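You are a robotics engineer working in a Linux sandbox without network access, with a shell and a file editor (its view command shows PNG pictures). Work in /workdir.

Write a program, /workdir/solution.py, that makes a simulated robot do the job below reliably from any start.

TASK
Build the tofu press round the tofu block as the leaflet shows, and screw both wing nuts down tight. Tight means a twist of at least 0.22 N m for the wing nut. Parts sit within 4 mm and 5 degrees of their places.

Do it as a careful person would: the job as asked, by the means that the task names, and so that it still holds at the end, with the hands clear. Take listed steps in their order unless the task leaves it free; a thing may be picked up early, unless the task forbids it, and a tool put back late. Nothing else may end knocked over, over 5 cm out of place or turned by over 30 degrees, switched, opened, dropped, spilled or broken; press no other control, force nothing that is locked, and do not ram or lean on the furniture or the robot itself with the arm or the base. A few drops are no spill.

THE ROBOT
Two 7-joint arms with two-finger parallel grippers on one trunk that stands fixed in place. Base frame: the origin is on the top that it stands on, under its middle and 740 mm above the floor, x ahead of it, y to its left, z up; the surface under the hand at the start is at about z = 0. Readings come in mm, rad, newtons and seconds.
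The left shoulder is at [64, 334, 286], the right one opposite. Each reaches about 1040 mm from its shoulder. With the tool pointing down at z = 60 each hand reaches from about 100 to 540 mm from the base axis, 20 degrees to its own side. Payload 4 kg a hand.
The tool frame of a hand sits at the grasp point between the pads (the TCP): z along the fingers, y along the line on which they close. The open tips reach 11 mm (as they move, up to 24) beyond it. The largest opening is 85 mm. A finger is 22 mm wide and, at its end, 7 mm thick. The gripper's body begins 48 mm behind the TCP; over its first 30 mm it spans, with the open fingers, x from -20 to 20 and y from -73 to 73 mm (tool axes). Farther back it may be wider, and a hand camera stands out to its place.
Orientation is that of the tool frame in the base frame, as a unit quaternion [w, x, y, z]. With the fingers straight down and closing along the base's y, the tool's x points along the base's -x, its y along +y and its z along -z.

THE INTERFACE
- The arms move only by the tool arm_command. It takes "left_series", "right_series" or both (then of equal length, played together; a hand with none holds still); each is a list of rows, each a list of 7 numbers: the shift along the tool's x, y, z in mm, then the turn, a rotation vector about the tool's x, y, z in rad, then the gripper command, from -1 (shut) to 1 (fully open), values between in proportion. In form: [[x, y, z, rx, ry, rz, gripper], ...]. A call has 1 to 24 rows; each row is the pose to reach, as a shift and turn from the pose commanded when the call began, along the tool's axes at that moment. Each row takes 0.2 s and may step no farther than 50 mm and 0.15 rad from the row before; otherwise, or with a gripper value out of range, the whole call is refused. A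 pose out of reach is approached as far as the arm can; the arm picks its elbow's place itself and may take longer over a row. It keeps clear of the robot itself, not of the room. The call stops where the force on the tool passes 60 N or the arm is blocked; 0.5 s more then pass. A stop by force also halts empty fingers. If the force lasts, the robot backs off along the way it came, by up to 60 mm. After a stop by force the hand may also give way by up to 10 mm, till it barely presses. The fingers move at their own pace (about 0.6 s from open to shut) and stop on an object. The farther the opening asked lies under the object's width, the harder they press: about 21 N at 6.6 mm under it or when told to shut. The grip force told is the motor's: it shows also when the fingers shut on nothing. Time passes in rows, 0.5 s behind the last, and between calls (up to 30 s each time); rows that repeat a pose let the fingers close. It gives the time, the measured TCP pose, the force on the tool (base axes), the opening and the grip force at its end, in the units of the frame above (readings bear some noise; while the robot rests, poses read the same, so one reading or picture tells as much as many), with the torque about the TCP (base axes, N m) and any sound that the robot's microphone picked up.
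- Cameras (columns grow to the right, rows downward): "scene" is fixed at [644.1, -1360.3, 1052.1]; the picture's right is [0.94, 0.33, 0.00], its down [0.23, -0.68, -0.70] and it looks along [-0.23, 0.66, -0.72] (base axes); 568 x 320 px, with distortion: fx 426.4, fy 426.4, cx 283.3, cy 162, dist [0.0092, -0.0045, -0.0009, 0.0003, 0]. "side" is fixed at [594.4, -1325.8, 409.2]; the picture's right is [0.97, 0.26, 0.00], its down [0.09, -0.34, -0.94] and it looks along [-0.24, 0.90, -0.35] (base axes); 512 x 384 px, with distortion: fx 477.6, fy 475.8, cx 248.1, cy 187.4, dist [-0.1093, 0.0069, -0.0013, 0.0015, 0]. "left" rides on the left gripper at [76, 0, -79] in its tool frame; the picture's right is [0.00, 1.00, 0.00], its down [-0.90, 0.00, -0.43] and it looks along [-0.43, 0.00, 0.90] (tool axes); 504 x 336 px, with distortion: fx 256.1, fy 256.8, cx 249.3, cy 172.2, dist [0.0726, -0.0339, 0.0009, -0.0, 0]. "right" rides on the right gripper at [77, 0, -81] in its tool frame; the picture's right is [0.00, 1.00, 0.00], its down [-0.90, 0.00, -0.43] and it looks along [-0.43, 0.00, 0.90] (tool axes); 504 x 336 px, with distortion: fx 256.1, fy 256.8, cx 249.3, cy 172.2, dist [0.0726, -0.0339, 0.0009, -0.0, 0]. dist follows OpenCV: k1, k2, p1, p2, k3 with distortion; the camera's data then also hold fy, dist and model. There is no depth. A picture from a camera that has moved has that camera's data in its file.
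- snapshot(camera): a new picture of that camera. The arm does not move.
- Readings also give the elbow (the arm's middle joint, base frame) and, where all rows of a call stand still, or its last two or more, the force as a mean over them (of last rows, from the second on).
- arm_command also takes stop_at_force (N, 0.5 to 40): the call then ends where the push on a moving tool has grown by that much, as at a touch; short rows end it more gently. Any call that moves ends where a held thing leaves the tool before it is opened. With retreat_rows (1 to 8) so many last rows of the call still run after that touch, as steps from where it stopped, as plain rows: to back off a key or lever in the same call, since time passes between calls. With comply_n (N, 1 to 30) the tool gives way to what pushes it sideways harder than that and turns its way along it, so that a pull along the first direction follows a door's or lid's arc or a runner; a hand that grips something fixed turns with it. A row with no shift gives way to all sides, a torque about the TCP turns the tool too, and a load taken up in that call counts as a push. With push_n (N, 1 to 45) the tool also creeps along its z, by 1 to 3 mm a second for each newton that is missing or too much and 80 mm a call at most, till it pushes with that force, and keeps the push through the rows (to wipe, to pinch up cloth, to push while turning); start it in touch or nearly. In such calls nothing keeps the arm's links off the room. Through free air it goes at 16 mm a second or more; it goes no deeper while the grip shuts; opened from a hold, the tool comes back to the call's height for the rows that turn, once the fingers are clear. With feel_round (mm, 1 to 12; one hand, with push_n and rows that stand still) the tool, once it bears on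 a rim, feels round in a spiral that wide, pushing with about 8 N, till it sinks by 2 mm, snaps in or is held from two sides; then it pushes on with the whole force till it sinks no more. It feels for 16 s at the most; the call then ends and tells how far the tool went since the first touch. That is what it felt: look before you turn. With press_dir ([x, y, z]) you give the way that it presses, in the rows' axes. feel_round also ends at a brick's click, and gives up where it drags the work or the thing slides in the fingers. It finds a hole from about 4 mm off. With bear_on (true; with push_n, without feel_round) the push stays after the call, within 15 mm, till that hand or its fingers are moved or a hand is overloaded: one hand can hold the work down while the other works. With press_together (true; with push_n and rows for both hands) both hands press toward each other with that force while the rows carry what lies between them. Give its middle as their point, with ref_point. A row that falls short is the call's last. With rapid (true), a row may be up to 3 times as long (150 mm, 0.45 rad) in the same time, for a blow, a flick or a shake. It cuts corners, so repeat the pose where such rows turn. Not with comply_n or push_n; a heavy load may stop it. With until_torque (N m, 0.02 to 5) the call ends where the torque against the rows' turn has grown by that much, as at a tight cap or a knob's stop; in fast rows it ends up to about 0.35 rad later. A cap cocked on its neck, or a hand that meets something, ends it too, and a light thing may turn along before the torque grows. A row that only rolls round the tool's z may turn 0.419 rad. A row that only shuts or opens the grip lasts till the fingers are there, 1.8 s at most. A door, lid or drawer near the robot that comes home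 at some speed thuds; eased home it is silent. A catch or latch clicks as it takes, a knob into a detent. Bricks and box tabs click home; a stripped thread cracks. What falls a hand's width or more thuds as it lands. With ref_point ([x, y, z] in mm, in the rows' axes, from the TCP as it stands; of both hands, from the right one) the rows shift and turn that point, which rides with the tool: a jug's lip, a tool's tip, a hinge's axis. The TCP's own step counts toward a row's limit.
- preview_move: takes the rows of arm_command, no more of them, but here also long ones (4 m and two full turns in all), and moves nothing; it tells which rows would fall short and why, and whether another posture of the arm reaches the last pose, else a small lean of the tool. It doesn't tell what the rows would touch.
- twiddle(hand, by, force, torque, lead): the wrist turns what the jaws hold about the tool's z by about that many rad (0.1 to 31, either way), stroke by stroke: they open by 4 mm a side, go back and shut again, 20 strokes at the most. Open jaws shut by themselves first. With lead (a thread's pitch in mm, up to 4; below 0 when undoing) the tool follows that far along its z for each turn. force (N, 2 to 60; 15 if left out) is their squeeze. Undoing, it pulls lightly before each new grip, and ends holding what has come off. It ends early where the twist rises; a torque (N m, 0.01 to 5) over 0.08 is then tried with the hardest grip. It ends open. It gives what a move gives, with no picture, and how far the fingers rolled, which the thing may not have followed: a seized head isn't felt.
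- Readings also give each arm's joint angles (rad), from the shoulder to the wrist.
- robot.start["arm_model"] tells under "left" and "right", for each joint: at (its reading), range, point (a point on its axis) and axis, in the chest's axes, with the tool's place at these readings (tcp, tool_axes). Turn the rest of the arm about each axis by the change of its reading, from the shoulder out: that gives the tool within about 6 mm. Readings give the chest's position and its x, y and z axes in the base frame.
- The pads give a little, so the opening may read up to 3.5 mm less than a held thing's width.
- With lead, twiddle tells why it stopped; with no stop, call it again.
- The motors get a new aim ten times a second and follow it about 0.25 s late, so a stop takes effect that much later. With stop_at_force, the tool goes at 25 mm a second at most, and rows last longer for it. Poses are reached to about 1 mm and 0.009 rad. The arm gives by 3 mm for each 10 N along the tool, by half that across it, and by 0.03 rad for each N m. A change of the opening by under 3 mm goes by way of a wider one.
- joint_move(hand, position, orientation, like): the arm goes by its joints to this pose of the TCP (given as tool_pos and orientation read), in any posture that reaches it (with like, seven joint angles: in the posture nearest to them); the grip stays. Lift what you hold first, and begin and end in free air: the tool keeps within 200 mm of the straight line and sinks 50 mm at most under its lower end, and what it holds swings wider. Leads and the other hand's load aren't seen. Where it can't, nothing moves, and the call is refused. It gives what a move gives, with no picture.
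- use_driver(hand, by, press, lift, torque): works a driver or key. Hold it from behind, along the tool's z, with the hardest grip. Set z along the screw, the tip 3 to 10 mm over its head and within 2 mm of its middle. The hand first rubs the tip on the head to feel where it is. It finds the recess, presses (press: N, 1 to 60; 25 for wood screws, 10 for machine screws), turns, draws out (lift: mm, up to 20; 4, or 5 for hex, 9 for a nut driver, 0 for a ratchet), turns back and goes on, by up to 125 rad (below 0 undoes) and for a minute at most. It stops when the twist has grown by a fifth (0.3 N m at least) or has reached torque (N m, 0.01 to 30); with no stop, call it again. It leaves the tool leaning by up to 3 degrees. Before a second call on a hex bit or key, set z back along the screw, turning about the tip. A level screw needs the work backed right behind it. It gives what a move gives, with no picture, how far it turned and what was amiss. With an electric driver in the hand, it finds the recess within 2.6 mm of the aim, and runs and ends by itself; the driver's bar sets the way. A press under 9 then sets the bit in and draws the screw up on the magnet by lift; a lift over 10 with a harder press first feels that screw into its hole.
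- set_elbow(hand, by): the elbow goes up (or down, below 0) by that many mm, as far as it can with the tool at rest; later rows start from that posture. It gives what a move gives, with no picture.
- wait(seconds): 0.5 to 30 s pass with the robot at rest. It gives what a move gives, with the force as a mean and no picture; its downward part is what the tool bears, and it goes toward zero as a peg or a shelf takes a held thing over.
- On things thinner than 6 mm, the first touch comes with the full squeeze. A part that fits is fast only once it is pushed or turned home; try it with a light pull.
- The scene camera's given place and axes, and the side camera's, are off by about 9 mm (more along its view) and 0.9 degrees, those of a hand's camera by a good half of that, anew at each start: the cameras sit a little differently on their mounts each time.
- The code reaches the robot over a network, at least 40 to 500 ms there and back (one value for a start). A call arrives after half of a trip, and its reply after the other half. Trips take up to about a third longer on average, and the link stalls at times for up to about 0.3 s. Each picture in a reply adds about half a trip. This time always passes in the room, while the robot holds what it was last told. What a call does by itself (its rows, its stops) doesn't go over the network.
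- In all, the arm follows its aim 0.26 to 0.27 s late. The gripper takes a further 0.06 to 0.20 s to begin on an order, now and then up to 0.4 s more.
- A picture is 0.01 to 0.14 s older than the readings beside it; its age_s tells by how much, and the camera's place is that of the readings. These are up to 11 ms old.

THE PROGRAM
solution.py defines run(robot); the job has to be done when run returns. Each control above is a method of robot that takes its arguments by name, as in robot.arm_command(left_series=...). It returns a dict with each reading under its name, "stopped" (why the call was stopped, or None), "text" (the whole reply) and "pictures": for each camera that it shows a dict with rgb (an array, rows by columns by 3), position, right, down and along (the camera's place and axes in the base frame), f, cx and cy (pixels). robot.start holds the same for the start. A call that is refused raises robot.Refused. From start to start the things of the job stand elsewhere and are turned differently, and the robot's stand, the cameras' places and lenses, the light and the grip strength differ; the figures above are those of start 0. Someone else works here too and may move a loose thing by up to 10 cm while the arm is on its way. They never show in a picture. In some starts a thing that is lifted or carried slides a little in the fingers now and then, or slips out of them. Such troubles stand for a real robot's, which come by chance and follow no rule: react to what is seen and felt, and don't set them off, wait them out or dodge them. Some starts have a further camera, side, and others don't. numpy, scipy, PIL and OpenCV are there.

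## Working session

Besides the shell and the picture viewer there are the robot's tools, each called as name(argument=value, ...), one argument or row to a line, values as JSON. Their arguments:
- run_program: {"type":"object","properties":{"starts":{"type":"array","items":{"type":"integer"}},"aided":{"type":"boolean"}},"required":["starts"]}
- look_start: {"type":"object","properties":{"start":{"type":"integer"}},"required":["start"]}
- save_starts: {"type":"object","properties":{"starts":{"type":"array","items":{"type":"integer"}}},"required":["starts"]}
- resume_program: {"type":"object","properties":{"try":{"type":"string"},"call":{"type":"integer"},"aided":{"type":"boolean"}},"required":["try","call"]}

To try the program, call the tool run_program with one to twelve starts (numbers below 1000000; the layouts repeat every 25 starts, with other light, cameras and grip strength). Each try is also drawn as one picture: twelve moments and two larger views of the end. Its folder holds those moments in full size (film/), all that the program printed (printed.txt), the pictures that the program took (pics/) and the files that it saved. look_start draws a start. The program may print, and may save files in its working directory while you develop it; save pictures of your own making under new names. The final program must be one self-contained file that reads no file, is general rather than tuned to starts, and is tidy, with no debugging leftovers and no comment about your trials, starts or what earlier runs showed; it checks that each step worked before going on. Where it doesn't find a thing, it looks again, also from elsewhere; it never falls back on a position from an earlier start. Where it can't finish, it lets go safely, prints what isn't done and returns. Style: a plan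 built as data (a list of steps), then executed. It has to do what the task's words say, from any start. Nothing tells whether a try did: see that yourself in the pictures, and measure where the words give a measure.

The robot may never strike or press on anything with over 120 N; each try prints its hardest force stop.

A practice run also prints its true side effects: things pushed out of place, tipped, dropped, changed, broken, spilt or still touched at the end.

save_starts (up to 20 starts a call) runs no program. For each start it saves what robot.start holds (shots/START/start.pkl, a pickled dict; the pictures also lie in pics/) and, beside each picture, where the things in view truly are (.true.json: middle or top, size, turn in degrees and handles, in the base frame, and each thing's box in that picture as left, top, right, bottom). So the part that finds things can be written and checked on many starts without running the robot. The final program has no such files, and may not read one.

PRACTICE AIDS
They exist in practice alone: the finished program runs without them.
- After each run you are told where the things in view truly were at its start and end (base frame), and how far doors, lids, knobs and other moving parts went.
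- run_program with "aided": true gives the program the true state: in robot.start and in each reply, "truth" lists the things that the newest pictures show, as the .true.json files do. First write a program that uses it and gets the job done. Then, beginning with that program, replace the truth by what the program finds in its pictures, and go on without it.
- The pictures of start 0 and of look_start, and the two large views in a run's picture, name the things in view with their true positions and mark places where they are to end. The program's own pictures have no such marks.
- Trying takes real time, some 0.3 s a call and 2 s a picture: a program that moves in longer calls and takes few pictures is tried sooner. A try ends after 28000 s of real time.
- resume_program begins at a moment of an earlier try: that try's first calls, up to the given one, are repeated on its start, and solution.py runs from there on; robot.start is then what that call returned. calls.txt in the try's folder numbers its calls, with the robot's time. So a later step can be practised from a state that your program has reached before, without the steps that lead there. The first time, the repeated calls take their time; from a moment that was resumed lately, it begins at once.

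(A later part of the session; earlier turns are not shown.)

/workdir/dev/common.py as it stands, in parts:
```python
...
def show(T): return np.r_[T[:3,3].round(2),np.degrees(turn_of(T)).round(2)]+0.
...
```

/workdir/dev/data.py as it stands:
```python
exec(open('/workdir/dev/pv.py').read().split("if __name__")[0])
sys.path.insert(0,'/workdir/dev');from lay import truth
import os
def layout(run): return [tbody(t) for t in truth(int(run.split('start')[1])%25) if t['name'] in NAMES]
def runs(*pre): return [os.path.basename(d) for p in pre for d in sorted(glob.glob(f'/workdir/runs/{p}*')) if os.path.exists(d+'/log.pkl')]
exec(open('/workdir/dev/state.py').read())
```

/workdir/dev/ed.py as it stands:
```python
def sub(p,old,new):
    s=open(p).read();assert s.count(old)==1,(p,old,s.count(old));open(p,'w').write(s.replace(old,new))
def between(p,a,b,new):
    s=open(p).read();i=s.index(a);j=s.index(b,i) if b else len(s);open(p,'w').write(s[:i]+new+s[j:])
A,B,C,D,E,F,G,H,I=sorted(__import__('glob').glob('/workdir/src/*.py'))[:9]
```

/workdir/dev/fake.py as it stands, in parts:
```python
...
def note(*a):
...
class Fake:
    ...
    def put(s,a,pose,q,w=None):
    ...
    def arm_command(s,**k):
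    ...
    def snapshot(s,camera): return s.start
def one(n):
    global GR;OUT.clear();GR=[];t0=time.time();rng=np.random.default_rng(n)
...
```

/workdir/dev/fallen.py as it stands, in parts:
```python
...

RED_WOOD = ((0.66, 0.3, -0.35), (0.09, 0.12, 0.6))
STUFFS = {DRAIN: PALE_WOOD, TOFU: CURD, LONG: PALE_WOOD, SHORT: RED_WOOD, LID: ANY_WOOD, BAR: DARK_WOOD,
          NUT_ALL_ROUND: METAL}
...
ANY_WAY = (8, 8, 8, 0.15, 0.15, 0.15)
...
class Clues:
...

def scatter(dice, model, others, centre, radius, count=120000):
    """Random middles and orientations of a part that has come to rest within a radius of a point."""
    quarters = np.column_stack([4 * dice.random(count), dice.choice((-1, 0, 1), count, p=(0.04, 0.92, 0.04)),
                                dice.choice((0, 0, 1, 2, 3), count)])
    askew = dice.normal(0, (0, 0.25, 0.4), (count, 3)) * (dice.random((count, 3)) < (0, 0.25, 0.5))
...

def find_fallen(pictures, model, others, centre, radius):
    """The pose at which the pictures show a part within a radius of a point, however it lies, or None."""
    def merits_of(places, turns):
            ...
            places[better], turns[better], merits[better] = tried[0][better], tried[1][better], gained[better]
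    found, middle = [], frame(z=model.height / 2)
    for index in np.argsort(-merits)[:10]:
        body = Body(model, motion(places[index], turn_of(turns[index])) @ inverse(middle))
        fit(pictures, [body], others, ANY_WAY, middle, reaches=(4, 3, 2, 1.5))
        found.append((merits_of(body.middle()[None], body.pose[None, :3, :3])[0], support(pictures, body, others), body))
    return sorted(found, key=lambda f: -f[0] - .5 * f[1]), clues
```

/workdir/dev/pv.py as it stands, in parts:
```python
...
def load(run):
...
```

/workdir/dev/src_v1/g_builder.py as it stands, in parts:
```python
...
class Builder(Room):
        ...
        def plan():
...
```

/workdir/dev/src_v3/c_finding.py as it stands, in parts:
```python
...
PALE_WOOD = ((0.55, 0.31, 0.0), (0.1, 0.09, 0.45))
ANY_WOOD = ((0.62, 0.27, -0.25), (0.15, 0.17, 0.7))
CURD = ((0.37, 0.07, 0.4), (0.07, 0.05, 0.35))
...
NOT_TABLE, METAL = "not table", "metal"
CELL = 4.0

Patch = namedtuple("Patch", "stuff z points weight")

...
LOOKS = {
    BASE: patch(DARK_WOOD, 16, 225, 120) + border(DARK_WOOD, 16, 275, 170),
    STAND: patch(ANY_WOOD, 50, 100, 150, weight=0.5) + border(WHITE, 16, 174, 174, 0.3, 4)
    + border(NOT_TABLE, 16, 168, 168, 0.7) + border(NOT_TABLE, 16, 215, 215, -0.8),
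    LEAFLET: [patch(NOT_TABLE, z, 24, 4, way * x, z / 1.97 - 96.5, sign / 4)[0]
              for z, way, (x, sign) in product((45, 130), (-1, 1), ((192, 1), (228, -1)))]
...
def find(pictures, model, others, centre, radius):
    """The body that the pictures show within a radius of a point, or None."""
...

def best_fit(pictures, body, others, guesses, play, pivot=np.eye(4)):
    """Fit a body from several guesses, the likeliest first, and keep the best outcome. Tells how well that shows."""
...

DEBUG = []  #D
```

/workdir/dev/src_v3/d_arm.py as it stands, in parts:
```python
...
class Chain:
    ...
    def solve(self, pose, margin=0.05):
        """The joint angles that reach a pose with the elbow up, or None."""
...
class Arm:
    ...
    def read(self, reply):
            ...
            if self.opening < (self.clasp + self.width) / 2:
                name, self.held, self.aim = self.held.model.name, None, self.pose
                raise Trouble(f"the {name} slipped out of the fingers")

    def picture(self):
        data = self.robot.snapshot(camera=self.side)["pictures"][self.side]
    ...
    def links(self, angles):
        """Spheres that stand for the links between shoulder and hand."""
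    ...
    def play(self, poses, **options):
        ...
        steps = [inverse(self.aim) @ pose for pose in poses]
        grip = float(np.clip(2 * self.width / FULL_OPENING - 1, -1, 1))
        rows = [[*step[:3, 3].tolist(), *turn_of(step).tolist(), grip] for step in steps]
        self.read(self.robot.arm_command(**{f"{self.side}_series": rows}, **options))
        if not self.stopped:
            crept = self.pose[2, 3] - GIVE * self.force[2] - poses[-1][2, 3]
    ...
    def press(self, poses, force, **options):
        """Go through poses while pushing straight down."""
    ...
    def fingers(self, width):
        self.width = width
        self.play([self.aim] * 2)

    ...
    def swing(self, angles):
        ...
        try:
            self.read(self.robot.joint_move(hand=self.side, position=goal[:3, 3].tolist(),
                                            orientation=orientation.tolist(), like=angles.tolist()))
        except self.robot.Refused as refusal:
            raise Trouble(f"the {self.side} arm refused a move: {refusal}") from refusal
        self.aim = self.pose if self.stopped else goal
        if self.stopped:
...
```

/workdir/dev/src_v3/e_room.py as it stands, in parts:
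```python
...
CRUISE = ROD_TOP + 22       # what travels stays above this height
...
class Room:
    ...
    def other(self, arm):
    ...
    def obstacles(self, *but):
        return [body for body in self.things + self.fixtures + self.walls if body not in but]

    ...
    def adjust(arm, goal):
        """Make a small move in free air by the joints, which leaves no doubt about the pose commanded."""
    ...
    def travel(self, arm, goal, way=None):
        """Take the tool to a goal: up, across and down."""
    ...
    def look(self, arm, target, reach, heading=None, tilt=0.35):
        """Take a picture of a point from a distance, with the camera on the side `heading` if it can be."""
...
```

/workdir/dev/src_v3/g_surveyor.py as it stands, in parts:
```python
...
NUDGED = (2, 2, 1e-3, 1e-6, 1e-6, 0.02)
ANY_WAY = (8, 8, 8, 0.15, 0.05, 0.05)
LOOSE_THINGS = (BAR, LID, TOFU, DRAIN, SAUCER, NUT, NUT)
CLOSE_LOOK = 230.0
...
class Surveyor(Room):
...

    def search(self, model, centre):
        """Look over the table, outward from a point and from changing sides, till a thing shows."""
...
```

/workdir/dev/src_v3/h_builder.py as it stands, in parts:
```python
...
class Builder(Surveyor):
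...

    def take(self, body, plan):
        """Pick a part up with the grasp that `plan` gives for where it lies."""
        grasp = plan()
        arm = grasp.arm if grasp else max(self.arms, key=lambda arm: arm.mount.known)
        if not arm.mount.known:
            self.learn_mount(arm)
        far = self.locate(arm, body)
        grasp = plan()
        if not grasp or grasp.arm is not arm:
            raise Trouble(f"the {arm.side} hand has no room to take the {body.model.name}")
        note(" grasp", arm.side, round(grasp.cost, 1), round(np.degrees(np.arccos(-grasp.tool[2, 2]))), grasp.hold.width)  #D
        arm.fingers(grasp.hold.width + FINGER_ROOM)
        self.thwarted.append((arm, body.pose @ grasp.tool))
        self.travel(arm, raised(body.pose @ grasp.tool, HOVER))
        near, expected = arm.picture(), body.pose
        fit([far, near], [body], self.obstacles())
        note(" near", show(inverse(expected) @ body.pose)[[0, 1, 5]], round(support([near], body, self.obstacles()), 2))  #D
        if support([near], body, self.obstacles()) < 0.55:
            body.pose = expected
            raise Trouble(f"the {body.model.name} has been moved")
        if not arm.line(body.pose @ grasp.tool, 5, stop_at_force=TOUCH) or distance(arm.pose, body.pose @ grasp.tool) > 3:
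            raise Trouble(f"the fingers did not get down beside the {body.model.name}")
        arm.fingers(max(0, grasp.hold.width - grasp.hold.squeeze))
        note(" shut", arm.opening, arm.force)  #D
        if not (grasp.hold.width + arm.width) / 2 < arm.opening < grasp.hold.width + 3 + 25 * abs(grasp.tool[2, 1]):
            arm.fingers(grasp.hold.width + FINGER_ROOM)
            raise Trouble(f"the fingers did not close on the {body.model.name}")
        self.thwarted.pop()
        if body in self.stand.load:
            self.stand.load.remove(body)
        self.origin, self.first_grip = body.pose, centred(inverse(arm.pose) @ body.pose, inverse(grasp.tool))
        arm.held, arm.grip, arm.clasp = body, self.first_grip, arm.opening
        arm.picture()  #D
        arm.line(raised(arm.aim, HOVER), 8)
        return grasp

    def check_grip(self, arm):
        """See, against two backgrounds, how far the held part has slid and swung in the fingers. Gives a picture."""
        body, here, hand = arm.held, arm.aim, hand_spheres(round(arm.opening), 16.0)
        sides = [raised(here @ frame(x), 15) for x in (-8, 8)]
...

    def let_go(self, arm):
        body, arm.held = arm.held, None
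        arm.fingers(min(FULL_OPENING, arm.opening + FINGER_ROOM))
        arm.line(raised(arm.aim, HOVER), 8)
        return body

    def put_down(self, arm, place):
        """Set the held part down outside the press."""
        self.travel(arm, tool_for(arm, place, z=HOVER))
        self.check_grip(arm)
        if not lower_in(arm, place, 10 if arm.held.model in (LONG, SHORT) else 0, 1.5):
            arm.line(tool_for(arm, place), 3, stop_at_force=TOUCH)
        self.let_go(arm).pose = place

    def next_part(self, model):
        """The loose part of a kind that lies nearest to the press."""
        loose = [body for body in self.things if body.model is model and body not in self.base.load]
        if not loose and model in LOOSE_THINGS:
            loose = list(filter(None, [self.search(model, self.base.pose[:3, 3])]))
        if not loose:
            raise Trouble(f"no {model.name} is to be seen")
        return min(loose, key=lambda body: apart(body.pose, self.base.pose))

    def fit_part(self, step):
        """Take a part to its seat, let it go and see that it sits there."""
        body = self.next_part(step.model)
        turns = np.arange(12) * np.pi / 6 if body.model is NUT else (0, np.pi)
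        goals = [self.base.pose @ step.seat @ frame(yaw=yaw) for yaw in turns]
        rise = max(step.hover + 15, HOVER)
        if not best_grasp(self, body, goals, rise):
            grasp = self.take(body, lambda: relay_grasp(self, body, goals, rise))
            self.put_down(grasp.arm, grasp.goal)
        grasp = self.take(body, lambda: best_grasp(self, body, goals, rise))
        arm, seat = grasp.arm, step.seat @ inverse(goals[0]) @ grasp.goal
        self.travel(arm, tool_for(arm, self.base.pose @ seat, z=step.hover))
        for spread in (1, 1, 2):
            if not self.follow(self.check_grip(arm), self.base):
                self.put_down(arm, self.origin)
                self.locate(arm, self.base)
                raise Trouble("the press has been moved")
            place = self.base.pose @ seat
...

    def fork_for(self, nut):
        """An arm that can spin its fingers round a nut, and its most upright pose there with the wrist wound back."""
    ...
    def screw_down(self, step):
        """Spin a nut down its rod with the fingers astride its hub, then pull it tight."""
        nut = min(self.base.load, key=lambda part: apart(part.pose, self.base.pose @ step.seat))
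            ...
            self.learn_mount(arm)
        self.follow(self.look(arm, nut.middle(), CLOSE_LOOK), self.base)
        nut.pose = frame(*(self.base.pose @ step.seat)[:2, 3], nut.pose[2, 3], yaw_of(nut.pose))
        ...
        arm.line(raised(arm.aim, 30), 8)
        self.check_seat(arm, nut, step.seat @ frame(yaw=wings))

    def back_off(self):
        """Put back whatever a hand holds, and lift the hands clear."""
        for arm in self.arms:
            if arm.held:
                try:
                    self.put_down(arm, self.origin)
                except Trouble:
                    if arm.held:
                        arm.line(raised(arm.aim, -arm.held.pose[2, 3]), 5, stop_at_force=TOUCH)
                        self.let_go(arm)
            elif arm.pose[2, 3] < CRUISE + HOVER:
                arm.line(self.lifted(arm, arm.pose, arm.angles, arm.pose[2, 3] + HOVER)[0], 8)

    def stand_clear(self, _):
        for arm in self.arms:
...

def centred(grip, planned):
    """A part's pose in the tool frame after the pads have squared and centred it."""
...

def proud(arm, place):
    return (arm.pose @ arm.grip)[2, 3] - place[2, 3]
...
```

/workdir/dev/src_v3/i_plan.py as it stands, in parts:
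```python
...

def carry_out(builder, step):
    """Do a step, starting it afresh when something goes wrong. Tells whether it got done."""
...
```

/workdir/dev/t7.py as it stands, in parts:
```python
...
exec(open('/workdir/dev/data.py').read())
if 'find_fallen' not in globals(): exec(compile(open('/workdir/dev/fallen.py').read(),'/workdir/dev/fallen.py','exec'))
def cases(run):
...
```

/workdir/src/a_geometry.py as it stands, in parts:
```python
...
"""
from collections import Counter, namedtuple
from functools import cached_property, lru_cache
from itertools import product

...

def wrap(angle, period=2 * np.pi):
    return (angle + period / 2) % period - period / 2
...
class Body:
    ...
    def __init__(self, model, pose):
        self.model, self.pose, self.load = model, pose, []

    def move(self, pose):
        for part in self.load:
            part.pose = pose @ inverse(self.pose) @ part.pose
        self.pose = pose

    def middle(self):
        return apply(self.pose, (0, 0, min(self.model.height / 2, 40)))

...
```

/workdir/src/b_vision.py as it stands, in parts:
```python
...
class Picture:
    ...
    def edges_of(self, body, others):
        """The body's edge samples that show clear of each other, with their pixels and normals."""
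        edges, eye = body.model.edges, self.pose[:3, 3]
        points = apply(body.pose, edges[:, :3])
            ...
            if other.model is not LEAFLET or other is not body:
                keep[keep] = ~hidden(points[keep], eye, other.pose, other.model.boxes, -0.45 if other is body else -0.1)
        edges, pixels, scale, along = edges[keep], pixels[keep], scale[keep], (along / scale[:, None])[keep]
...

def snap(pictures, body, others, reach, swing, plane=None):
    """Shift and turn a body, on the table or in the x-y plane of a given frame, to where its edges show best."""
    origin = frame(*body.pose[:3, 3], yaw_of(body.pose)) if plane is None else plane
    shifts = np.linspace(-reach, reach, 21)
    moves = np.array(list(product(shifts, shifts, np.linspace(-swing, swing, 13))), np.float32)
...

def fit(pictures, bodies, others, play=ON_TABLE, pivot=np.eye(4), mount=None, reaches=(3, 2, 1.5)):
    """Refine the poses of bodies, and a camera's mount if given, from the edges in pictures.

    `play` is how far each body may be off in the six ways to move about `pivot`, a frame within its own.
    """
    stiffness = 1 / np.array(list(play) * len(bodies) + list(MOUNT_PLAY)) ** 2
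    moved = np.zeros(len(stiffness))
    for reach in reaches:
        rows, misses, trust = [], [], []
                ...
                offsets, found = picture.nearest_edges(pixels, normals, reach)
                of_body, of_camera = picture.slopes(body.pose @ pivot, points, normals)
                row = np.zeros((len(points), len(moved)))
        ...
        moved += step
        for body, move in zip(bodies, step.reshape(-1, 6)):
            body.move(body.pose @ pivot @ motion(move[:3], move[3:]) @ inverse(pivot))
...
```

View /workdir/pics/z.png

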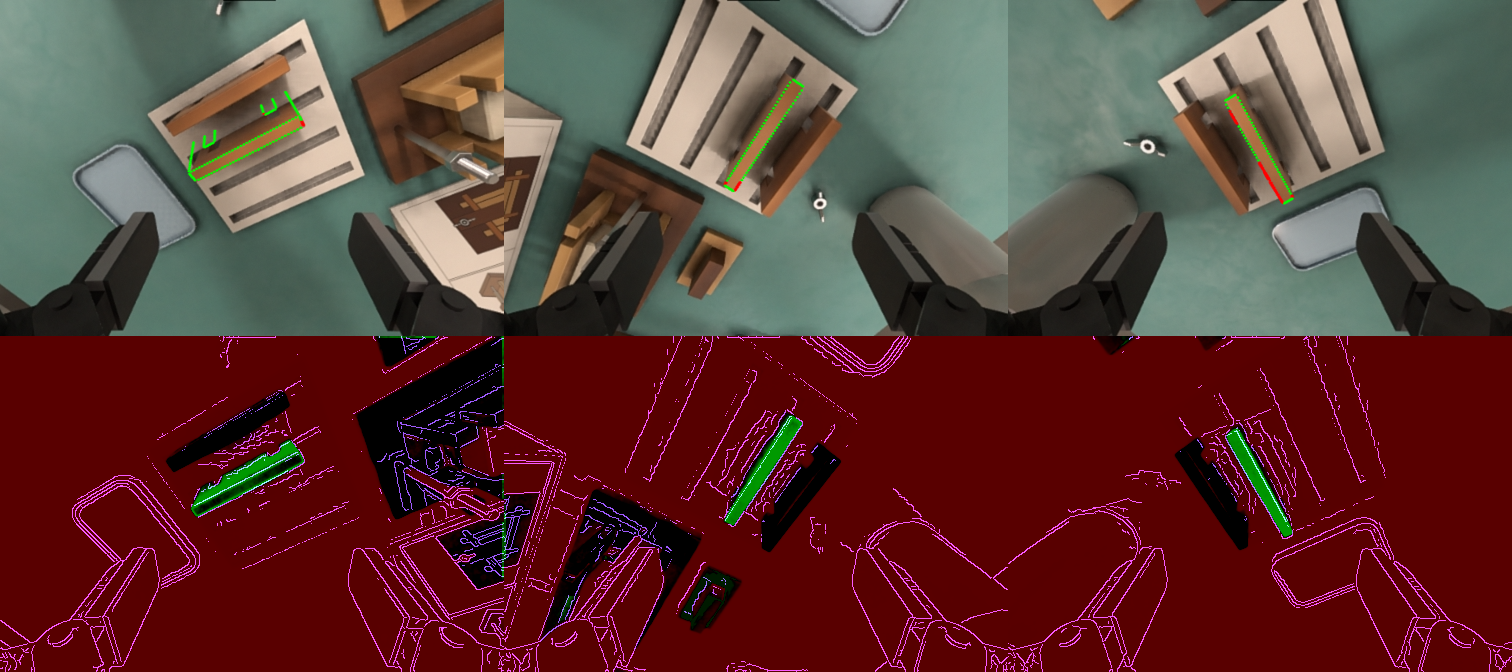

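```bash
cd /workdir && export OMP_NUM_THREADS=1; python3 - <<'E'
exec(open('dev/ed.py').read())
sub(H,"round(np.degrees(np.arccos(-grasp.tool[2, 2]))), grasp.hold.width)","str(round(np.degrees(np.arccos(-grasp.tool[2, 2])))) + 'L' * int(abs(grasp.tool[2, 1]) > .01), grasp.hold.width)")
E
python3 dev/t4.py 021 | grep -E 'base|stand|cal|NONE|^t'; python3 dev/fake.py 0 25
```

```text
0s base 3.0(85+99|) 8.8(84+99|) 6.8(85+99|) 4.5(85+100|) 8.1(68+100|) 3.7(79+99|) 1.0(78+91|) 8.0(78+91|) 3.0(86+99|) 5.0(83+94|)
1 stand 0.7(73+85|73+62) 9.6(70+83|70+54) 6.9(76+89|76+59) 3.8(71+84|71+55) 7.0(65+91|65+48) 2.3(80+91|80+53) 1.3(79+88|79+61) 8.3(62+89|62+58) 3.6(69+85|69+47) 4.6(77+85|77+61)
cal4 0.6 1.3 0.4 0.7 1.8 0.9 0.4 0.2 1.3 2.7
cal8 1.0 1.0 0.5 0.7 0.4 0.8 0.2 0.4 0.8 1.0
t 1:22s 10:20s 15:24s 18:22s 2:24s 21:27s 24:29s 4:24s 6:31s 8:29s
0 ok r0 r7 r0 r0 r15 r15 l15 l22 r7 l0 23s 
1 ok r7 r7 r0 r0 r15 r15 l0 l22 r7 l0 23s 
2 ok r7 r7 r0 r0 r15 r37 l0 r0 l0 l0 25s 
3 ok r7 r7 r0 r0 r15 r15 r15 l15 r0 l22 22s 
4 ok r7 r7 r0 r0 r37 r37 r0 r0 r15 l15 21s 
5 ok r7 r7 r0 r0 r15 r15 r0 r0 r15 r22 22s 
6 ok r7 r7 r0 r0 r15 r15 r0 r0 r22 r22 21s 
7 ok r15 r7 r0 r0 r15 r15 r0 r7 r7 r0 25s 
8 ok r0 r7 r0 r0 r15 r15 r15 r0 r7 r15 21s 
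9 ok l0 r7L r7 r0 r0 r15 r15 r7 l0 r7 l0 22s 
10 ok r7 r7 r0 r0 r15 r15 r0 r30 r22 l0 21s 
11 ok r7 r7 r0 r0 r15 r15 r7 r30 r15 r37 23s 
12 ok r7 r7 r0 r0 r15 r15 r30 r15 r7 l15 20s 
13 ok r7 r0 r0 r0 r15 r37 r0 r0 r0 r0 19s 
14 ok r7 r7 r0 r0 r15 r15 r15 l0 r0 r7 20s 
15 ok l7 r7 r0 r0 l15 r15 l0 l37 r0 l15 25s 
16 ok r7 r7 r0 r0 r15 r15 r7 r0 l0 r37 22s 
17 ok l7 r7 r0 r0 r15 r15 l7 r30 l15 l15 22s 
18 ok l22 l7 r7 r0 r0 r15 r15 r30 l0 r0 r0 42s 
19 ok r7 r0 r0 r0 r15 r15 r15 r0 r0 r0 28s 
20 ok r15 r7 r0 r0 r15 r15 r0 r15 l15 l7 25s 
21 ok r7 r0 r0 r0 r15 r15 r22 r0 r7 l0 24s 
22 ok r7 r7 r0 r0 r15 r15 l0 l0 r0 r7 21s 
23 ok r15 r7 r0 r0 r15 r15 r37 r0 r0 r7 22s 
24 ok r7 r7 r0 r0 r15 r15 r22 r0 r30 r37 18s 
```

```bash
cd /workdir && export OMP_NUM_THREADS=1; python3 - <<'E'
exec(open('dev/ed.py').read())
# ---- geometry
sub(A,'''from collections import Counter, namedtuple
''','''from collections import Counter, namedtuple
from contextlib import suppress
''')
sub(A,'''def wrap(angle''','''def tilt_of(pose):
    return np.arccos(np.clip(pose[2, 2], -1, 1))


def levelled(pose):
    return frame(*pose[:3, 3], yaw_of(pose))


def wrap(angle''')
sub(A,'''        self.model, self.pose, self.load = model, pose, []

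''','''        self.model, self.pose, self.load = model, pose, []
        self.lost = False           # if so, the pose tells only where it was last

    @property
    def shape(self):
        """The model that a camera goes by."""
        return NUT_ALL_ROUND if self.model is NUT and tilt_of(self.pose) > 0.4 else self.model

''')
# ---- vision
sub(B,'edges, eye = body.model.edges,','edges, eye = body.shape.edges,')
sub(B,'other.pose, other.model.boxes, -0.45 if','other.pose, other.shape.boxes, -0.45 if')
sub(B,'''def snap(pictures, body, others, reach, swing, plane=None):
    """Shift and turn a body, on the table or in the x-y plane of a given frame, to where its edges show best."""
    origin = frame(*body.pose[:3, 3], yaw_of(body.pose)) if plane is None else plane
''','''def snap(pictures, body, others, reach, swing):
    """Shift and turn a body on the table to where its edges show best."""
    origin = levelled(body.pose)
''')
sub(B,'''play=ON_TABLE, pivot=np.eye(4), mount=None''','''play=ON_TABLE, pivot=None, mount=None''')
sub(B,'''    `play` is how far each body may be off in the six ways to move about `pivot`, a frame within its own.
    """
''','''    `play` is how far each body may be off in the six ways to move about `pivot`, a frame within its own
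    that is level unless given.
    """
    pivots = [inverse(body.pose) @ levelled(body.pose) if pivot is None else pivot for body in bodies]
''')
sub(B,'picture.slopes(body.pose @ pivot, points','picture.slopes(body.pose @ pivots[index], points')
sub(B,'''        for body, move in zip(bodies, step.reshape(-1, 6)):''','''        for body, pivot, move in zip(bodies, pivots, step.reshape(-1, 6)):''')
# ---- finding
sub(C,'guesses, play, pivot=np.eye(4)):','guesses, play, pivot=None):')
s=open('dev/fallen.py').read()
s=s[:s.index('    found, middle = []')]+'''    found, middle = [], frame(z=model.height / 2)
    for index in np.argsort(-merits)[:10]:
        body = Body(model, motion(places[index], turn_of(turns[index])) @ inverse(middle))
        fit(pictures, [body], others, ANY_WAY, middle, reaches=(4, 3, 2, 1.5))
        merit, seen = merits_of(body.middle()[None], body.pose[None, :3, :3])[0], support(pictures, body, others)
        found.append((2 * merit + seen, seen, body.pose))
    score, seen, pose = max(found, key=lambda entry: entry[0])
    note("NOTE fallen", model.name, show(pose)[:3], round(np.degrees(tilt_of(pose))), round(score, 2), round(seen, 2))  #D
    return pose if score > 1.15 and seen > 0.66 else None


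'''
s=s.replace('RED_WOOD = ((0.66, 0.3, -0.35), (0.09, 0.12, 0.6))\n','').replace('radius, count=120000):','radius):').replace('''within a radius of a point."""
    quarters''','''within a radius of a point."""
    count = 700 * radius
    quarters''')
sub(C,'DEBUG = []  #D\n\n\n',s)
sub(C,'''ANY_WOOD = (''','''RED_WOOD = ((0.66, 0.3, -0.35), (0.09, 0.12, 0.6))
ANY_WOOD = (''')
sub(C,'CELL = 4.0\n','CELL = 4.0\nDEBUG = []  #D\n')
# ---- arm
sub(D,'''                name, self.held, self.aim = self.held.model.name, None, self.pose
                raise Trouble(f"the {name} slipped out of the fingers")''','''                body, self.held, self.aim = self.held, None, self.pose
                body.lost = True
                raise Trouble(f"the {body.model.name} slipped out of the fingers")''')
# ---- room
sub(E,'self.walls if body not in but]','self.walls if body not in but and not body.lost]')
E
cat > src/f_grasps.py <<'E'
# ------------------------------------------------------------------ grasps

Hold = namedtuple("Hold", "width squeeze tips span")
Way = namedtuple("Way", "cost hold tool carried")       # the tool's pose on a part as it closes, and once it has lifted it
Grasp = namedtuple("Grasp", "cost arm hold tool carried goal")

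# Per part: the width held, how far under that the fingers are told to shut, the lowest place of their
# tips, with y along the line on which they close, and how far from there along x they may sit.
HOLDS = {
    DRAIN: [Hold(57, 12, frame(z=3), 24)],
    TOFU: [Hold(52, 4, frame(z=8), 18)],
    LONG: [Hold(12, 12, frame(-9, 0, 59.5), 18)],
    SHORT: [Hold(12, 12, frame(z=54), 18)],
    LID: [Hold(22, 12, frame(z=18), 18), Hold(72, 12, frame(z=18, yaw=np.pi / 2), 0)],
    BAR: [Hold(30, 12, frame(z=2.5), 42)],
    NUT: [Hold(46, 12, frame(z=6), 0), Hold(18, 12, frame(z=3, yaw=np.pi / 2), 0)],
}
# Parts that fall upright when let go tipped: the axis they are then pinched along, the width and the height there.
SELF_RIGHTING = {NUT: (1, 46, 17.5), LID: (0, 72, 28)}
FINGER_ROOM = 10        # the fingers come and go this much wider than the part
LEANS = (0, -0.12, 0.12, -0.18, 0.18, -0.26, 0.26)      # of the hand, sideways, for what lies far out or askew
HOVER = 45.0
AMPLE_GAP, LEAST_GAP = 7.0, 1.5


def ways_of(holds, leans=(0,)):
    """The ways to set the tool on a part, plainest first."""
    ways = []
    for (rank, hold), flip, tilt, lean in product(enumerate(holds), (0, np.pi), np.arange(-5, 6) * 0.13, leans):
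        for offset in (0,) if lean else np.arange(-hold.span, hold.span + 1, 6):
            height = 11 * abs(np.sin(tilt)) + abs(lean) * (hold.width / 2 + 5)
            tips = hold.tips @ frame(offset, 0, height, flip) @ frame(7 * np.tan(tilt))
            pads = tips @ FINGERS_DOWN @ motion(rotation=(0, tilt, 0)) @ frame(z=-7)
            poses = (pads @ motion(rotation=(angle, 0, 0)) @ frame(z=7 - tip_reach(hold.width)) for angle in (lean, 0))
            ways.append(Way(4 * abs(tilt) + abs(offset) / 8 + 40 * abs(lean) + 3 * rank, hold, *poses))
    return sorted(ways, key=lambda way: way.cost)


def drawn_back(tool, length):
    """The tool's pose higher up in the plane of its pads."""
    up = np.cross(tool[:3, 1], np.cross((0, 0, 1), tool[:3, 1]))
    return motion(length * up / norm(up)) @ tool


def hand_gap(room, arm, body, hold, pose, rise):
    """The gap round a hand that comes down to a pose from `rise` above; below zero if it cannot."""
    if pose[2, 2] > -0.48:
        return -1
    postures = [arm.chain.solve(drawn_back(pose, height), 0.1) for height in (0, rise)]
    if any(angles is None for angles in postures) or np.abs(postures[0] - postures[1]).max() > 1.2:
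        return -1
    opening = min(hold.width + FINGER_ROOM, FULL_OPENING)
    hand, obstacles = placed(pose, hand_spheres(opening, 6.0)), room.obstacles(body)
    if hand[:, 2].min() < 1:
        return -1
    tall = [other for other in obstacles if other.model.height > 200]
    swept = [placed(drawn_back(pose, height), hand_spheres(opening, 16.0)) for height in (0, 15, 40, 80)]
    gap = clearance(np.vstack(swept), tall, clearance(arm.links(postures[0]), [*obstacles, room.table], 3 * AMPLE_GAP))
    return clearance(np.vstack([hand, *swept[1:3]]), [other for other in obstacles if other not in tall], gap / 3)


def best_grasp(room, body, ways, goals, rise, limit=np.inf):
    """The plainest grasp with room to take a part from where it is to one of the goals, or None."""
    best = None
    for (cost, hold, tool, carried), arm in product(ways, room.arms):
        cost += 0 if arm.mount.known else 2
        cost += sum(8 for other, pose in room.thwarted if other is arm and distance(pose, body.pose @ tool) < 20)
        if cost >= (best.cost if best else limit):
            continue
        here = hand_gap(room, arm, body, hold, body.pose @ tool, HOVER)
        if here <= LEAST_GAP:
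            continue
        cost += 14 / here - 14 / AMPLE_GAP
        for goal in goals:
            there = -1 if best and cost > best.cost - 0.1 else hand_gap(room, arm, body, hold, goal @ carried, rise)
            if there > LEAST_GAP:
                roll = abs(arm.chain.solve(goal @ carried)[6] - arm.chain.solve(body.pose @ tool)[6])
                total = cost + 14 / there - 14 / AMPLE_GAP + 0.05 * roll
                if not best or total < best.cost:
                    best = Grasp(total, arm, hold, tool, carried, goal)
    return best


def righting(body):
    """For a part that has keeled over: the ways to pinch it, and the attitudes to leave it in, the best first."""
    size, points = body.model.bounds[3:] - body.model.bounds[:3], apply(body.pose, body.shape.edges[:, :3])
    axis = 1 if abs(body.pose[2, 1]) < 0.6 else 2
    axis, width, z = SELF_RIGHTING.get(body.model, (axis, round(size[axis]), size[2] / 2))
    floor = max(points[:, 2].min(), points[:, 2].max() - 30, 0) + (0 if body.model is NUT else 1.5)
    tips = frame(*apply(body.pose, (0, 0, z))[:2], floor, np.arctan2(-body.pose[0, axis], body.pose[1, axis]))
    hold = Hold(width, 3 if body.model is TOFU else 20, inverse(body.pose) @ tips, 6 * (size[0] // 20))
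    hand = hand_spheres(min(width + FINGER_ROOM, FULL_OPENING), 6.0)
    ways = [way for way in ways_of([hold]) if clearance(placed(body.pose @ way.tool, hand), [body], 2) >= 2]
    if body.model in SELF_RIGHTING:
        return ways, [angle * np.eye(3)[axis] for angle in (0, 0.2, 0.4, 0.55, 0.7, 1.15)]
    return ways, [np.zeros(3), np.array([0, np.pi / 2, 0])]


def relay_grasp(room, body, goals, rise):
    """A grasp that takes a part to a free spot on the table from which it is easier to get to a goal, or None."""
    def stops(attitude):
        rests = [motion(rotation=way * attitude) for way in ((1, -1) if attitude.any() else (1,))]
        rests = [raised(rest, -apply(rest, body.model.spheres(16.0)[:, :3])[:, 2].min()) for rest in rests]
        return [frame(*spot, yaw_of(body.pose) + k * np.pi / 4) @ rest for spot, k, rest in product(spots, range(8), rests)]

    plain, spots, obstacles = ways_of(HOLDS[body.model]), [], room.obstacles(body)
    for spot in sorted(room.spots, key=lambda spot: norm(spot - goals[0][:3, 3]) + 0.5 * norm(spot - body.pose[:3, 3])):
        if len(spots) < 8 and all(norm(spot - other) > 70 for other in spots):
            if clearance(np.array([(*spot, norm(body.model.bounds[:2]))]), obstacles, 20) >= 20:
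                spots.append(spot)
    start, handy = body.pose, []
    for body.pose in stops(np.zeros(3)):
        if len(handy) < 32 and best_grasp(room, body, plain, goals, rise, 3.5):
            handy.append(body.pose)
    body.pose = start
    grasp = best_grasp(room, body, ways_of(HOLDS[body.model], LEANS), handy, HOVER)
    if tilt_of(start) > 0.5:
        ways, attitudes = righting(body)
        for attitude in attitudes:
            grasp = grasp or best_grasp(room, body, ways, stops(attitude), HOVER)
    return grasp


E
```

```text
(no output)
```

```bash
cd /workdir && export OMP_NUM_THREADS=1; python3 - <<'E'
exec(open('dev/ed.py').read())
sub(F,'"width squeeze tips span")','"width squeeze tips span offset", defaults=(0,))')
sub(F,'Hold(12, 12, frame(-9, 0, 59.5), 18)','Hold(12, 12, frame(z=59.5), 18, -9)')
sub(F,'''tips = hold.tips @ frame(offset, 0, height, flip) @ frame(7 * np.tan(tilt))''','''tips = hold.tips @ frame(yaw=flip) @ frame(hold.offset + offset + 7 * np.tan(tilt), 0, height)''')
sub(F,'''# Per part: the width held, how far under that the fingers are told to shut, the lowest place of their
# tips, with y along the line on which they close, and how far from there along x they may sit.
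''','''# Per part: the width held, how far under that the fingers are told to shut, the lowest place of their tips
# (they close along its y), how far along its x they may be shifted, and where along it they sit best.
''')
# ---- surveyor
sub(G,'ANY_WAY = (8, 8, 8, 0.15, 0.05, 0.05)\n','')
between(G,'    def search(self','','''    def watcher(self, target):
        """An arm whose camera can be trusted, near a point."""
        arm = min(self.arms, key=lambda arm: norm(arm.chain.shoulder - target) - 150 * arm.mount.known
                  + 100 * (arm in self.parked))
        if not arm.mount.known:
            self.learn_mount(arm)
        if arm.width < FULL_OPENING:
            arm.fingers(FULL_OPENING)
        return arm

    def sweep(self, centre, spacing):
        """Points all over the table, outward from a given one."""
        targets = [np.append(centre[:2], 0)]
        for spot in sorted(self.spots, key=lambda spot: norm(spot - targets[0])):
            if all(norm(spot - target) > spacing for target in targets):
                targets.append(spot)
        return targets

    def search(self, model):
        """Look over the table, from changing sides, till a thing shows that stands on it."""
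        for turned, target in product((0, 2.1), self.sweep(self.base.pose[:3, 3], 270)):
            inward = self.base.pose[:3, 3] - target
            with suppress(Trouble):
                picture = self.look(self.watcher(target), target, 340, np.arctan2(inward[1], inward[0]) + turned)
                if self.add([picture], model, target, 330):
                    return

    def look_round(self, target, heading, tilt):
        """Pictures of a point from three sides."""
        arm, pictures = self.watcher(target), []
        for turned in (0, 2.1, -2.1):
            with suppress(Trouble):
                pictures.append(self.look(arm, target, 280, heading + turned, tilt))
        return pictures

    def recover(self, body):
        """Find a lost part, however it lies. Gives the pictures that show it."""
        for target in self.sweep(body.middle(), 190)[:12]:
            pictures = self.look_round(target + (0, 0, 30), yaw_of(self.base.pose) - np.pi / 2, -0.05)
            for thing in (self.base, self.stand):
                if norm(thing.pose[:3, 3] - target) < 200:
                    self.follow(pictures, thing)
            others = [*self.obstacles(), self.table]
            pose = find_fallen(pictures, body.model, others, target, 170) if pictures else None
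            if pose is not None:
                target = Body(body.model, pose).middle()
                pictures = self.look_round(target, yaw_of(pose) + np.pi / 2, -0.25) + pictures[:1]
                pose = find_fallen(pictures, body.model, others, target, 25)
            if pose is not None:
                body.pose, body.lost = pose, False
                if body.model in (DRAIN, TOFU, BAR) and tilt_of(pose) > np.pi / 2:
                    body.pose = pose @ motion((0, 0, body.model.height), (np.pi, 0, 0))
                if tilt_of(body.pose) < (0.2 if body.model is NUT else 0.025):
                    body.pose = levelled(body.pose)
                    fit(pictures, [body], self.obstacles(), ANY_HEIGHT)
                return pictures
        raise Trouble(f"the {body.model.name} is nowhere to be seen")

    def follow(self, pictures, body):
        """Bring a body's pose up to date from pictures. Tells whether it shows there."""
        others, last = self.obstacles(body, *body.load), body.pose
        fit(pictures, [body], others, NUDGED)
        seen, near = support(pictures, body, others), body.pose
        if seen < 0.75:
            snap(pictures, body, others, 15, 0.1)
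            fit(pictures, [body], others)
            if support(pictures, body, others) < seen + 0.1:
                body.move(near)
            seen = support(pictures, body, others)
        note("  follow", body.model.name, show(inverse(last) @ body.pose)[[0, 1, 5]], round(seen, 2))  #D
        if seen < 0.55:
            body.move(last)
        return seen >= 0.55

    def recognise(self, picture, body):
        """Find a body in a picture, where it was or wherever near there on the table it has been put."""
        others, last = self.obstacles(body, *body.load), body.pose
        on_table = body.model in LOOKS and last[2, 3] < 6 and tilt_of(last) < 0.01
        found = on_table and find([picture], body.model, others, last[:3, 3], 260)
        note("  recognise", body.model.name, found and show(inverse(body.pose) @ found.pose), [d[:2] for d in DEBUG]); DEBUG.clear()  #D
        if found:
            flipped = body.model is not STAND and abs(yaw_of(inverse(last) @ found.pose)) > np.pi / 2
            body.move(found.pose @ frame(yaw=np.pi * flipped))
        elif best_fit([picture], body, others, [last], ON_TABLE) < 0.7:
            body.move(last)
            return False
        return True

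    def locate(self, arm, body):
        """Look closely at a thing, from other sides if need be. Gives the picture that shows it."""
        for heading, reach in ((None, 1), (yaw_of(body.pose) + 2.1, 1.2), (yaw_of(body.pose) - 1, 1.4)):
            picture = self.look(arm, body.middle(), reach * CLOSE_LOOK, heading)
            if body in self.stand.load and not self.follow([picture], self.stand):
                self.recognise(picture, self.stand)
            if self.recognise(picture, body):
                return picture
        body.lost = body is not self.base
        raise Trouble(f"the {body.model.name} is not where it was")


''')
sub(G,'self.search(model, self.base.pose[:3, 3])','self.search(model)')
sub(G,'LOOSE_THINGS = (','ANY_HEIGHT = (5, 5, 5, 1e-6, 1e-6, 0.1)\nLOOSE_THINGS = (')
sub(G,'''        """Find a lost part, however it lies. Gives the pictures that show it."""
''','''        """Find a lost part, however it lies. Gives the pictures that show it."""
        for carrier in (self.base, self.stand):
            carrier.load = [part for part in carrier.load if not part.lost]
''')
# ---- builder
between(H,'    def take(self','    def check_grip','''    def take(self, body, plan):
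        """Pick a part up with the grasp that `plan` gives for where it lies."""
        grasp = plan()
        arm = grasp.arm if grasp else self.watcher(body.middle())
        if not arm.mount.known:
            self.learn_mount(arm)
        far = self.locate(arm, body)
        grasp = plan()
        if not grasp or grasp.arm is not arm:
            raise Trouble(f"the {arm.side} hand has no room to take the {body.model.name}")
        note(" grasp", arm.side, round(grasp.cost, 1), str(round(np.degrees(np.arccos(-grasp.tool[2, 2])))) + 'L' * int(abs(grasp.tool[2, 1]) > .01), grasp.hold.width)  #D
        width = grasp.hold.width
        arm.fingers(width + FINGER_ROOM)
        self.thwarted.append((arm, body.pose @ grasp.tool))
        self.travel(arm, drawn_back(body.pose @ grasp.tool, HOVER))
        near, expected = arm.picture(), body.pose
        fit([far, near], [body], self.obstacles())
        note(" near", show(inverse(expected) @ body.pose)[[0, 1, 5]], round(support([near], body, self.obstacles()), 2))  #D
        if support([near], body, self.obstacles()) < 0.48:
            body.pose = expected
            raise Trouble(f"the {body.model.name} has been moved")
        arm.line(body.pose @ grasp.tool, 5, stop_at_force=TOUCH)
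        if distance(arm.pose, body.pose @ grasp.tool) > 3:
            raise Trouble(f"the fingers did not get down beside the {body.model.name}")
        arm.fingers(width - grasp.hold.squeeze)
        note(" shut", arm.opening, arm.force)  #D
        if not (width + arm.width) / 2 < arm.opening < width + 3 + 0.4 * distance(grasp.tool, grasp.carried):
            arm.fingers(width + FINGER_ROOM)
            raise Trouble(f"the fingers did not close on the {body.model.name}")
        self.thwarted.pop()
        self.stand.load = [board for board in self.stand.load if board is not body]
        miss = inverse(arm.pose) @ body.pose @ grasp.tool
        self.first_grip = motion(miss[:3, 3] * (1, 0, 1), turn_of(miss) * (0, 1, 0)) @ inverse(grasp.carried)
        self.origin, arm.held, arm.grip, arm.clasp = body.pose, body, self.first_grip, arm.opening
        arm.picture()  #D
        arm.line(raised(arm.aim, HOVER), 8)
        return grasp

''')
between(H,'    def let_go(self','    def fork_for','''    def let_go(self, arm):
        body, arm.held = arm.held, None
        arm.fingers(arm.opening + FINGER_ROOM)
        arm.line(drawn_back(arm.aim, HOVER), 8)
        return body

    def put_down(self, arm, place):
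        """Set the held part down outside the press."""
        self.travel(arm, tool_for(arm, place, z=HOVER))
        self.check_grip(arm)
        in_slot = arm.held.model in (LONG, SHORT) and 3 < place[2, 3] < 10
        if not lower_in(arm, place, 10 * in_slot, 1.5):
            arm.line(tool_for(arm, place), 3, stop_at_force=TOUCH)
        body = self.let_go(arm)
        body.pose, body.lost = place, tilt_of(place) > 0.1

    def next_part(self, model, place):
        """The loose part of a kind that lies nearest to a place, any lost one having been found first."""
        def loose():
            return [body for body in self.things if body.model is model and (body.lost or body not in self.base.load)]

        if not loose() and model in LOOSE_THINGS:
            self.search(model)
        for body in loose():
            if body.lost:
                self.check_walls(self.recover(body), body)
        if not loose():
            raise Trouble(f"no {model.name} is to be seen")
        return min(loose(), key=lambda body: (body in self.stand.load, apart(body.pose, place)))

    def check_walls(self, pictures, fallen):
        """See that a part that fell on the press has not upset a long board that nothing locks yet."""
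        if apart(fallen.pose, self.base.pose) < 170 and not any(part.model is SHORT for part in self.base.load):
            for board in self.base.load:
                board.lost = board.model is LONG and support(pictures, board, self.obstacles()) < 0.55
            if any(board.lost for board in self.base.load):
                raise Trouble("a long side board has been upset")

    def fit_part(self, step):
        """Take a part to its seat, by way of the table if need be, let it go and see that it sits there. Gives the part."""
        def direct():
            return best_grasp(self, body, ways_of(HOLDS[body.model]), goals, rise)

        body = self.next_part(step.model, self.base.pose @ step.seat)
        turns = np.arange(12) * np.pi / 6 if body.model is NUT else (0, np.pi)
        goals, rise = [self.base.pose @ step.seat @ frame(yaw=yaw) for yaw in turns], max(step.hover + 15, HOVER)
        if not sits_at(body, goals[0]):
            for _ in range(3):
                if not direct():
                    grasp = self.take(body, lambda: relay_grasp(self, body, goals, rise))
                    self.put_down(grasp.arm, grasp.goal)
                if body.lost:
                    self.recover(body)
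            grasp = self.take(body, direct)
            seat = step.seat @ inverse(goals[0]) @ grasp.goal
            self.put_in(grasp.arm, step, seat)
            self.check_seat(grasp.arm, body, seat)
        self.base.load.append(body)
        return body

    def put_in(self, arm, step, seat):
        """Bring the held part over its seat, look at both, put it in and let go."""
        self.travel(arm, tool_for(arm, self.base.pose @ seat, z=step.hover))
        for spread in (1, 1, 2):
            if not self.follow([self.check_grip(arm)], self.base):
                self.put_down(arm, self.origin)
                self.locate(arm, self.base)
                raise Trouble("the press has been moved")
            place = self.base.pose @ seat
            self.adjust(arm, tool_for(arm, place, z=step.hover))
            if step.insert(arm, place, step.entry, spread * step.play, seat):
                self.let_go(arm).pose = place
                return
            arm.line(raised(arm.aim, step.hover - proud(arm, place)), 4)
        raise Trouble(f"the {arm.held.model.name} does not go in")

    def check_seat(self, arm, body, seat):
        for heading in (None, yaw_of(self.base.pose) - 1, yaw_of(self.base.pose) - 2.2):
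            picture = self.look(arm, body.middle(), CLOSE_LOOK, heading)
            self.follow([picture], self.base)
            seen = best_fit([picture], body, self.obstacles(), [self.base.pose @ seat], ON_TABLE)
            note(" set", show(inverse(self.base.pose @ seat) @ body.pose)[[0, 1, 5]], round(seen, 2))  #D
            if seen > CLEARLY and sits_at(body, self.base.pose @ seat):
                return
            body.pose = self.base.pose @ seat
        body.lost = True
        raise Trouble(f"the {body.model.name} does not sit in its place")

''')
between(H,'def centred(','def proud','''def sits_at(body, place):
    miss = inverse(place) @ body.pose
    twist = 0 if body.model is NUT else wrap(yaw_of(miss), np.pi)
    return norm(miss[:3, 3]) < 2.8 and np.hypot(twist, tilt_of(miss)) < 0.05


def tool_for(arm, place, x=0.0, y=0.0, z=0.0):
    """The tool's pose that puts the held part beside a place and above it."""
    return raised(place @ frame(x, y), z) @ inverse(arm.grip)


''')
sub(H,'self.follow(self.look(arm, nut.middle(), CLOSE_LOOK), self.base)','self.follow([self.look(arm, nut.middle(), CLOSE_LOOK)], self.base)')
sub(H,'''step.seat @ frame(yaw=wings))
''','''step.seat @ frame(yaw=wings))
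        return nut
''')
sub(H,'then pull it tight."""','then pull it tight. Gives the nut."""')
between(H,'    def back_off','    def stand_clear','''    def back_off(self):
        """Put back whatever a hand holds, or else set it down where it is, and lift the hands clear."""
        for arm in self.arms:
            with suppress(Trouble):
                if arm.held:
                    self.put_down(arm, self.origin)
            with suppress(Trouble):
                if arm.held:
                    arm.line(raised(arm.aim, -arm.held.pose[2, 3]), 5, stop_at_force=TOUCH)
                    self.let_go(arm).lost = True
            if arm.pose[2, 3] < CRUISE + HOVER:
                arm.line(drawn_back(arm.aim, HOVER), 8)

''')
sub(D,'''        self.width = width
        self.play''','''        self.width = np.clip(width, 0, FULL_OPENING)
        self.play''')
sub(D,'''grip = float(np.clip(2 * self.width / FULL_OPENING - 1, -1, 1))''','grip = float(2 * self.width / FULL_OPENING - 1)')
sub(D,'''        self.read(self.robot.arm_command(**{f"{self.side}_series": rows}, **options))
''','''        self.send(self.robot.arm_command, **{f"{self.side}_series": rows}, **options)
''')
between(D,'        try:\n            self.read(self.robot.joint_move','        self.aim = self.pose if','''        self.send(self.robot.joint_move, hand=self.side, position=goal[:3, 3].tolist(),
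                  orientation=orientation.tolist(), like=angles.tolist())
''')
sub(D,'''    def picture(self):''','''    def send(self, control, **arguments):
        try:
            self.read(control(**arguments))
        except self.robot.Refused as refusal:
            raise Trouble(f"the {self.side} arm refused a move: {refusal}") from refusal

    def picture(self):''')
between(I,'def carry_out','','''def steps_left(done):
    """The steps not done yet, and those whose part has left its place since."""
    for title in [title for title, part in done.items() if part and part.lost]:
        del done[title]
    return [step for step in PLAN if step.title not in done]


def run(robot):
    builder, done, failures = Builder(robot), {}, Counter()
    while (left := steps_left(done)) and failures[left[0].title] < ATTEMPTS:
        step = left[0]
        note(step.title)  #D
        try:
            done[step.title] = step.skill(builder, step)
        except Trouble as trouble:
            note("TROUBLE", trouble)  #D
            print(f"{step.title}: {trouble}")
            failures[step.title] += 1
            builder.back_off()
    if left:
        with suppress(Trouble):
            builder.stand_clear(left[-1])
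        print("Not done:", "; ".join(step.title for step in left))
    else:
        print("The press is built and both wing nuts are tight.")
''')
s=open('dev/fake.py').read()
s=s.replace('def one(n):','''def carry_out(b,st):
    for _ in range(4):
        try: st.skill(b,st);return True
        except Trouble as t: note('TROUBLE',t);b.back_off()
def one(n):''');open('dev/fake.py','w').write(s)
E
python3 --version; python3 dev/fake.py 0 25
```

```text
Python 3.13.15
0 ok r0 r7 r0 r0 r15 r15 l15 l22 r7 l0 40s 
1 ok r7 r7 r0 r0 r15 r15 l0 l22 r7 l0 38s 
2 ok r7 r7 r0 r0 r15 r37 l0 r0 l0 r0 37s 
3 ok r7 r7 r0 r0 r15 r15 r15 l15 r0 l22 36s 
4 ok r7 r7 r0 r0 r37 r37 r0 r0 l15 r15 33s 
5 ok r7 r7 r0 r0 r15 r15 r0 r0 r15 r22 38s 
6 ok r7 r7 r0 r0 r15 r15 r0 r0 r22 r22 37s 
7 ok r15 r7 r0 r0 r15 r15 r0 r7 r7 r0 45s 
8 ok r0 r7 r0 r0 r15 r15 r15 r0 r7 r15 37s 
9 ok l0 r7L r7 r0 r0 r15 r15 r7 l0 r7 l0 47s 
10 ok r7 r7 r0 r0 r15 r15 r0 r22 r22 l0 39s 
11 ok r7 r7 r0 r0 r15 r15 r7 r30 r15 r37 46s 
12 ok r7 r7 r0 r0 r15 r15 r30 r15 r7 l15 40s 
13 ok r7 r0 r0 r0 r15 r37 r0 r0 r0 r0 37s 
14 ok r7 r7 r0 r0 r15 r15 r15 l0 r7 r0 43s 
15 ok l7 r7 r0 r0 l15 r15 l0 l37 r0 l15 50s 
16 ok r7 r7 r0 r0 r15 r15 r7 r0 l0 r37 34s 
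17 ok l7 r7 r0 r0 r15 r15 l7 r30 l15 l15 45s 
18 ok l22 l7 r7 r0 r0 r15 r15 r30 l0 r0 r0 88s 
19 ok r7 r0 r0 r0 r15 r15 r15 r0 r0 r0 45s 
20 ok r15 r7 r0 r0 r15 r15 r0 r15 l15 l7 40s 
21 ok r7 r0 r0 r0 r15 r15 r22 r0 r7 l0 40s 
22 ok r7 r7 r0 r0 r15 r15 l0 l0 r0 r7 35s 
23 ok r15 r7 r0 r0 r15 r15 l7 r0 r0 r7 44s 
24 ok r7 r7 r0 r0 r15 r15 r22 r0 l0 l7 34s 
```

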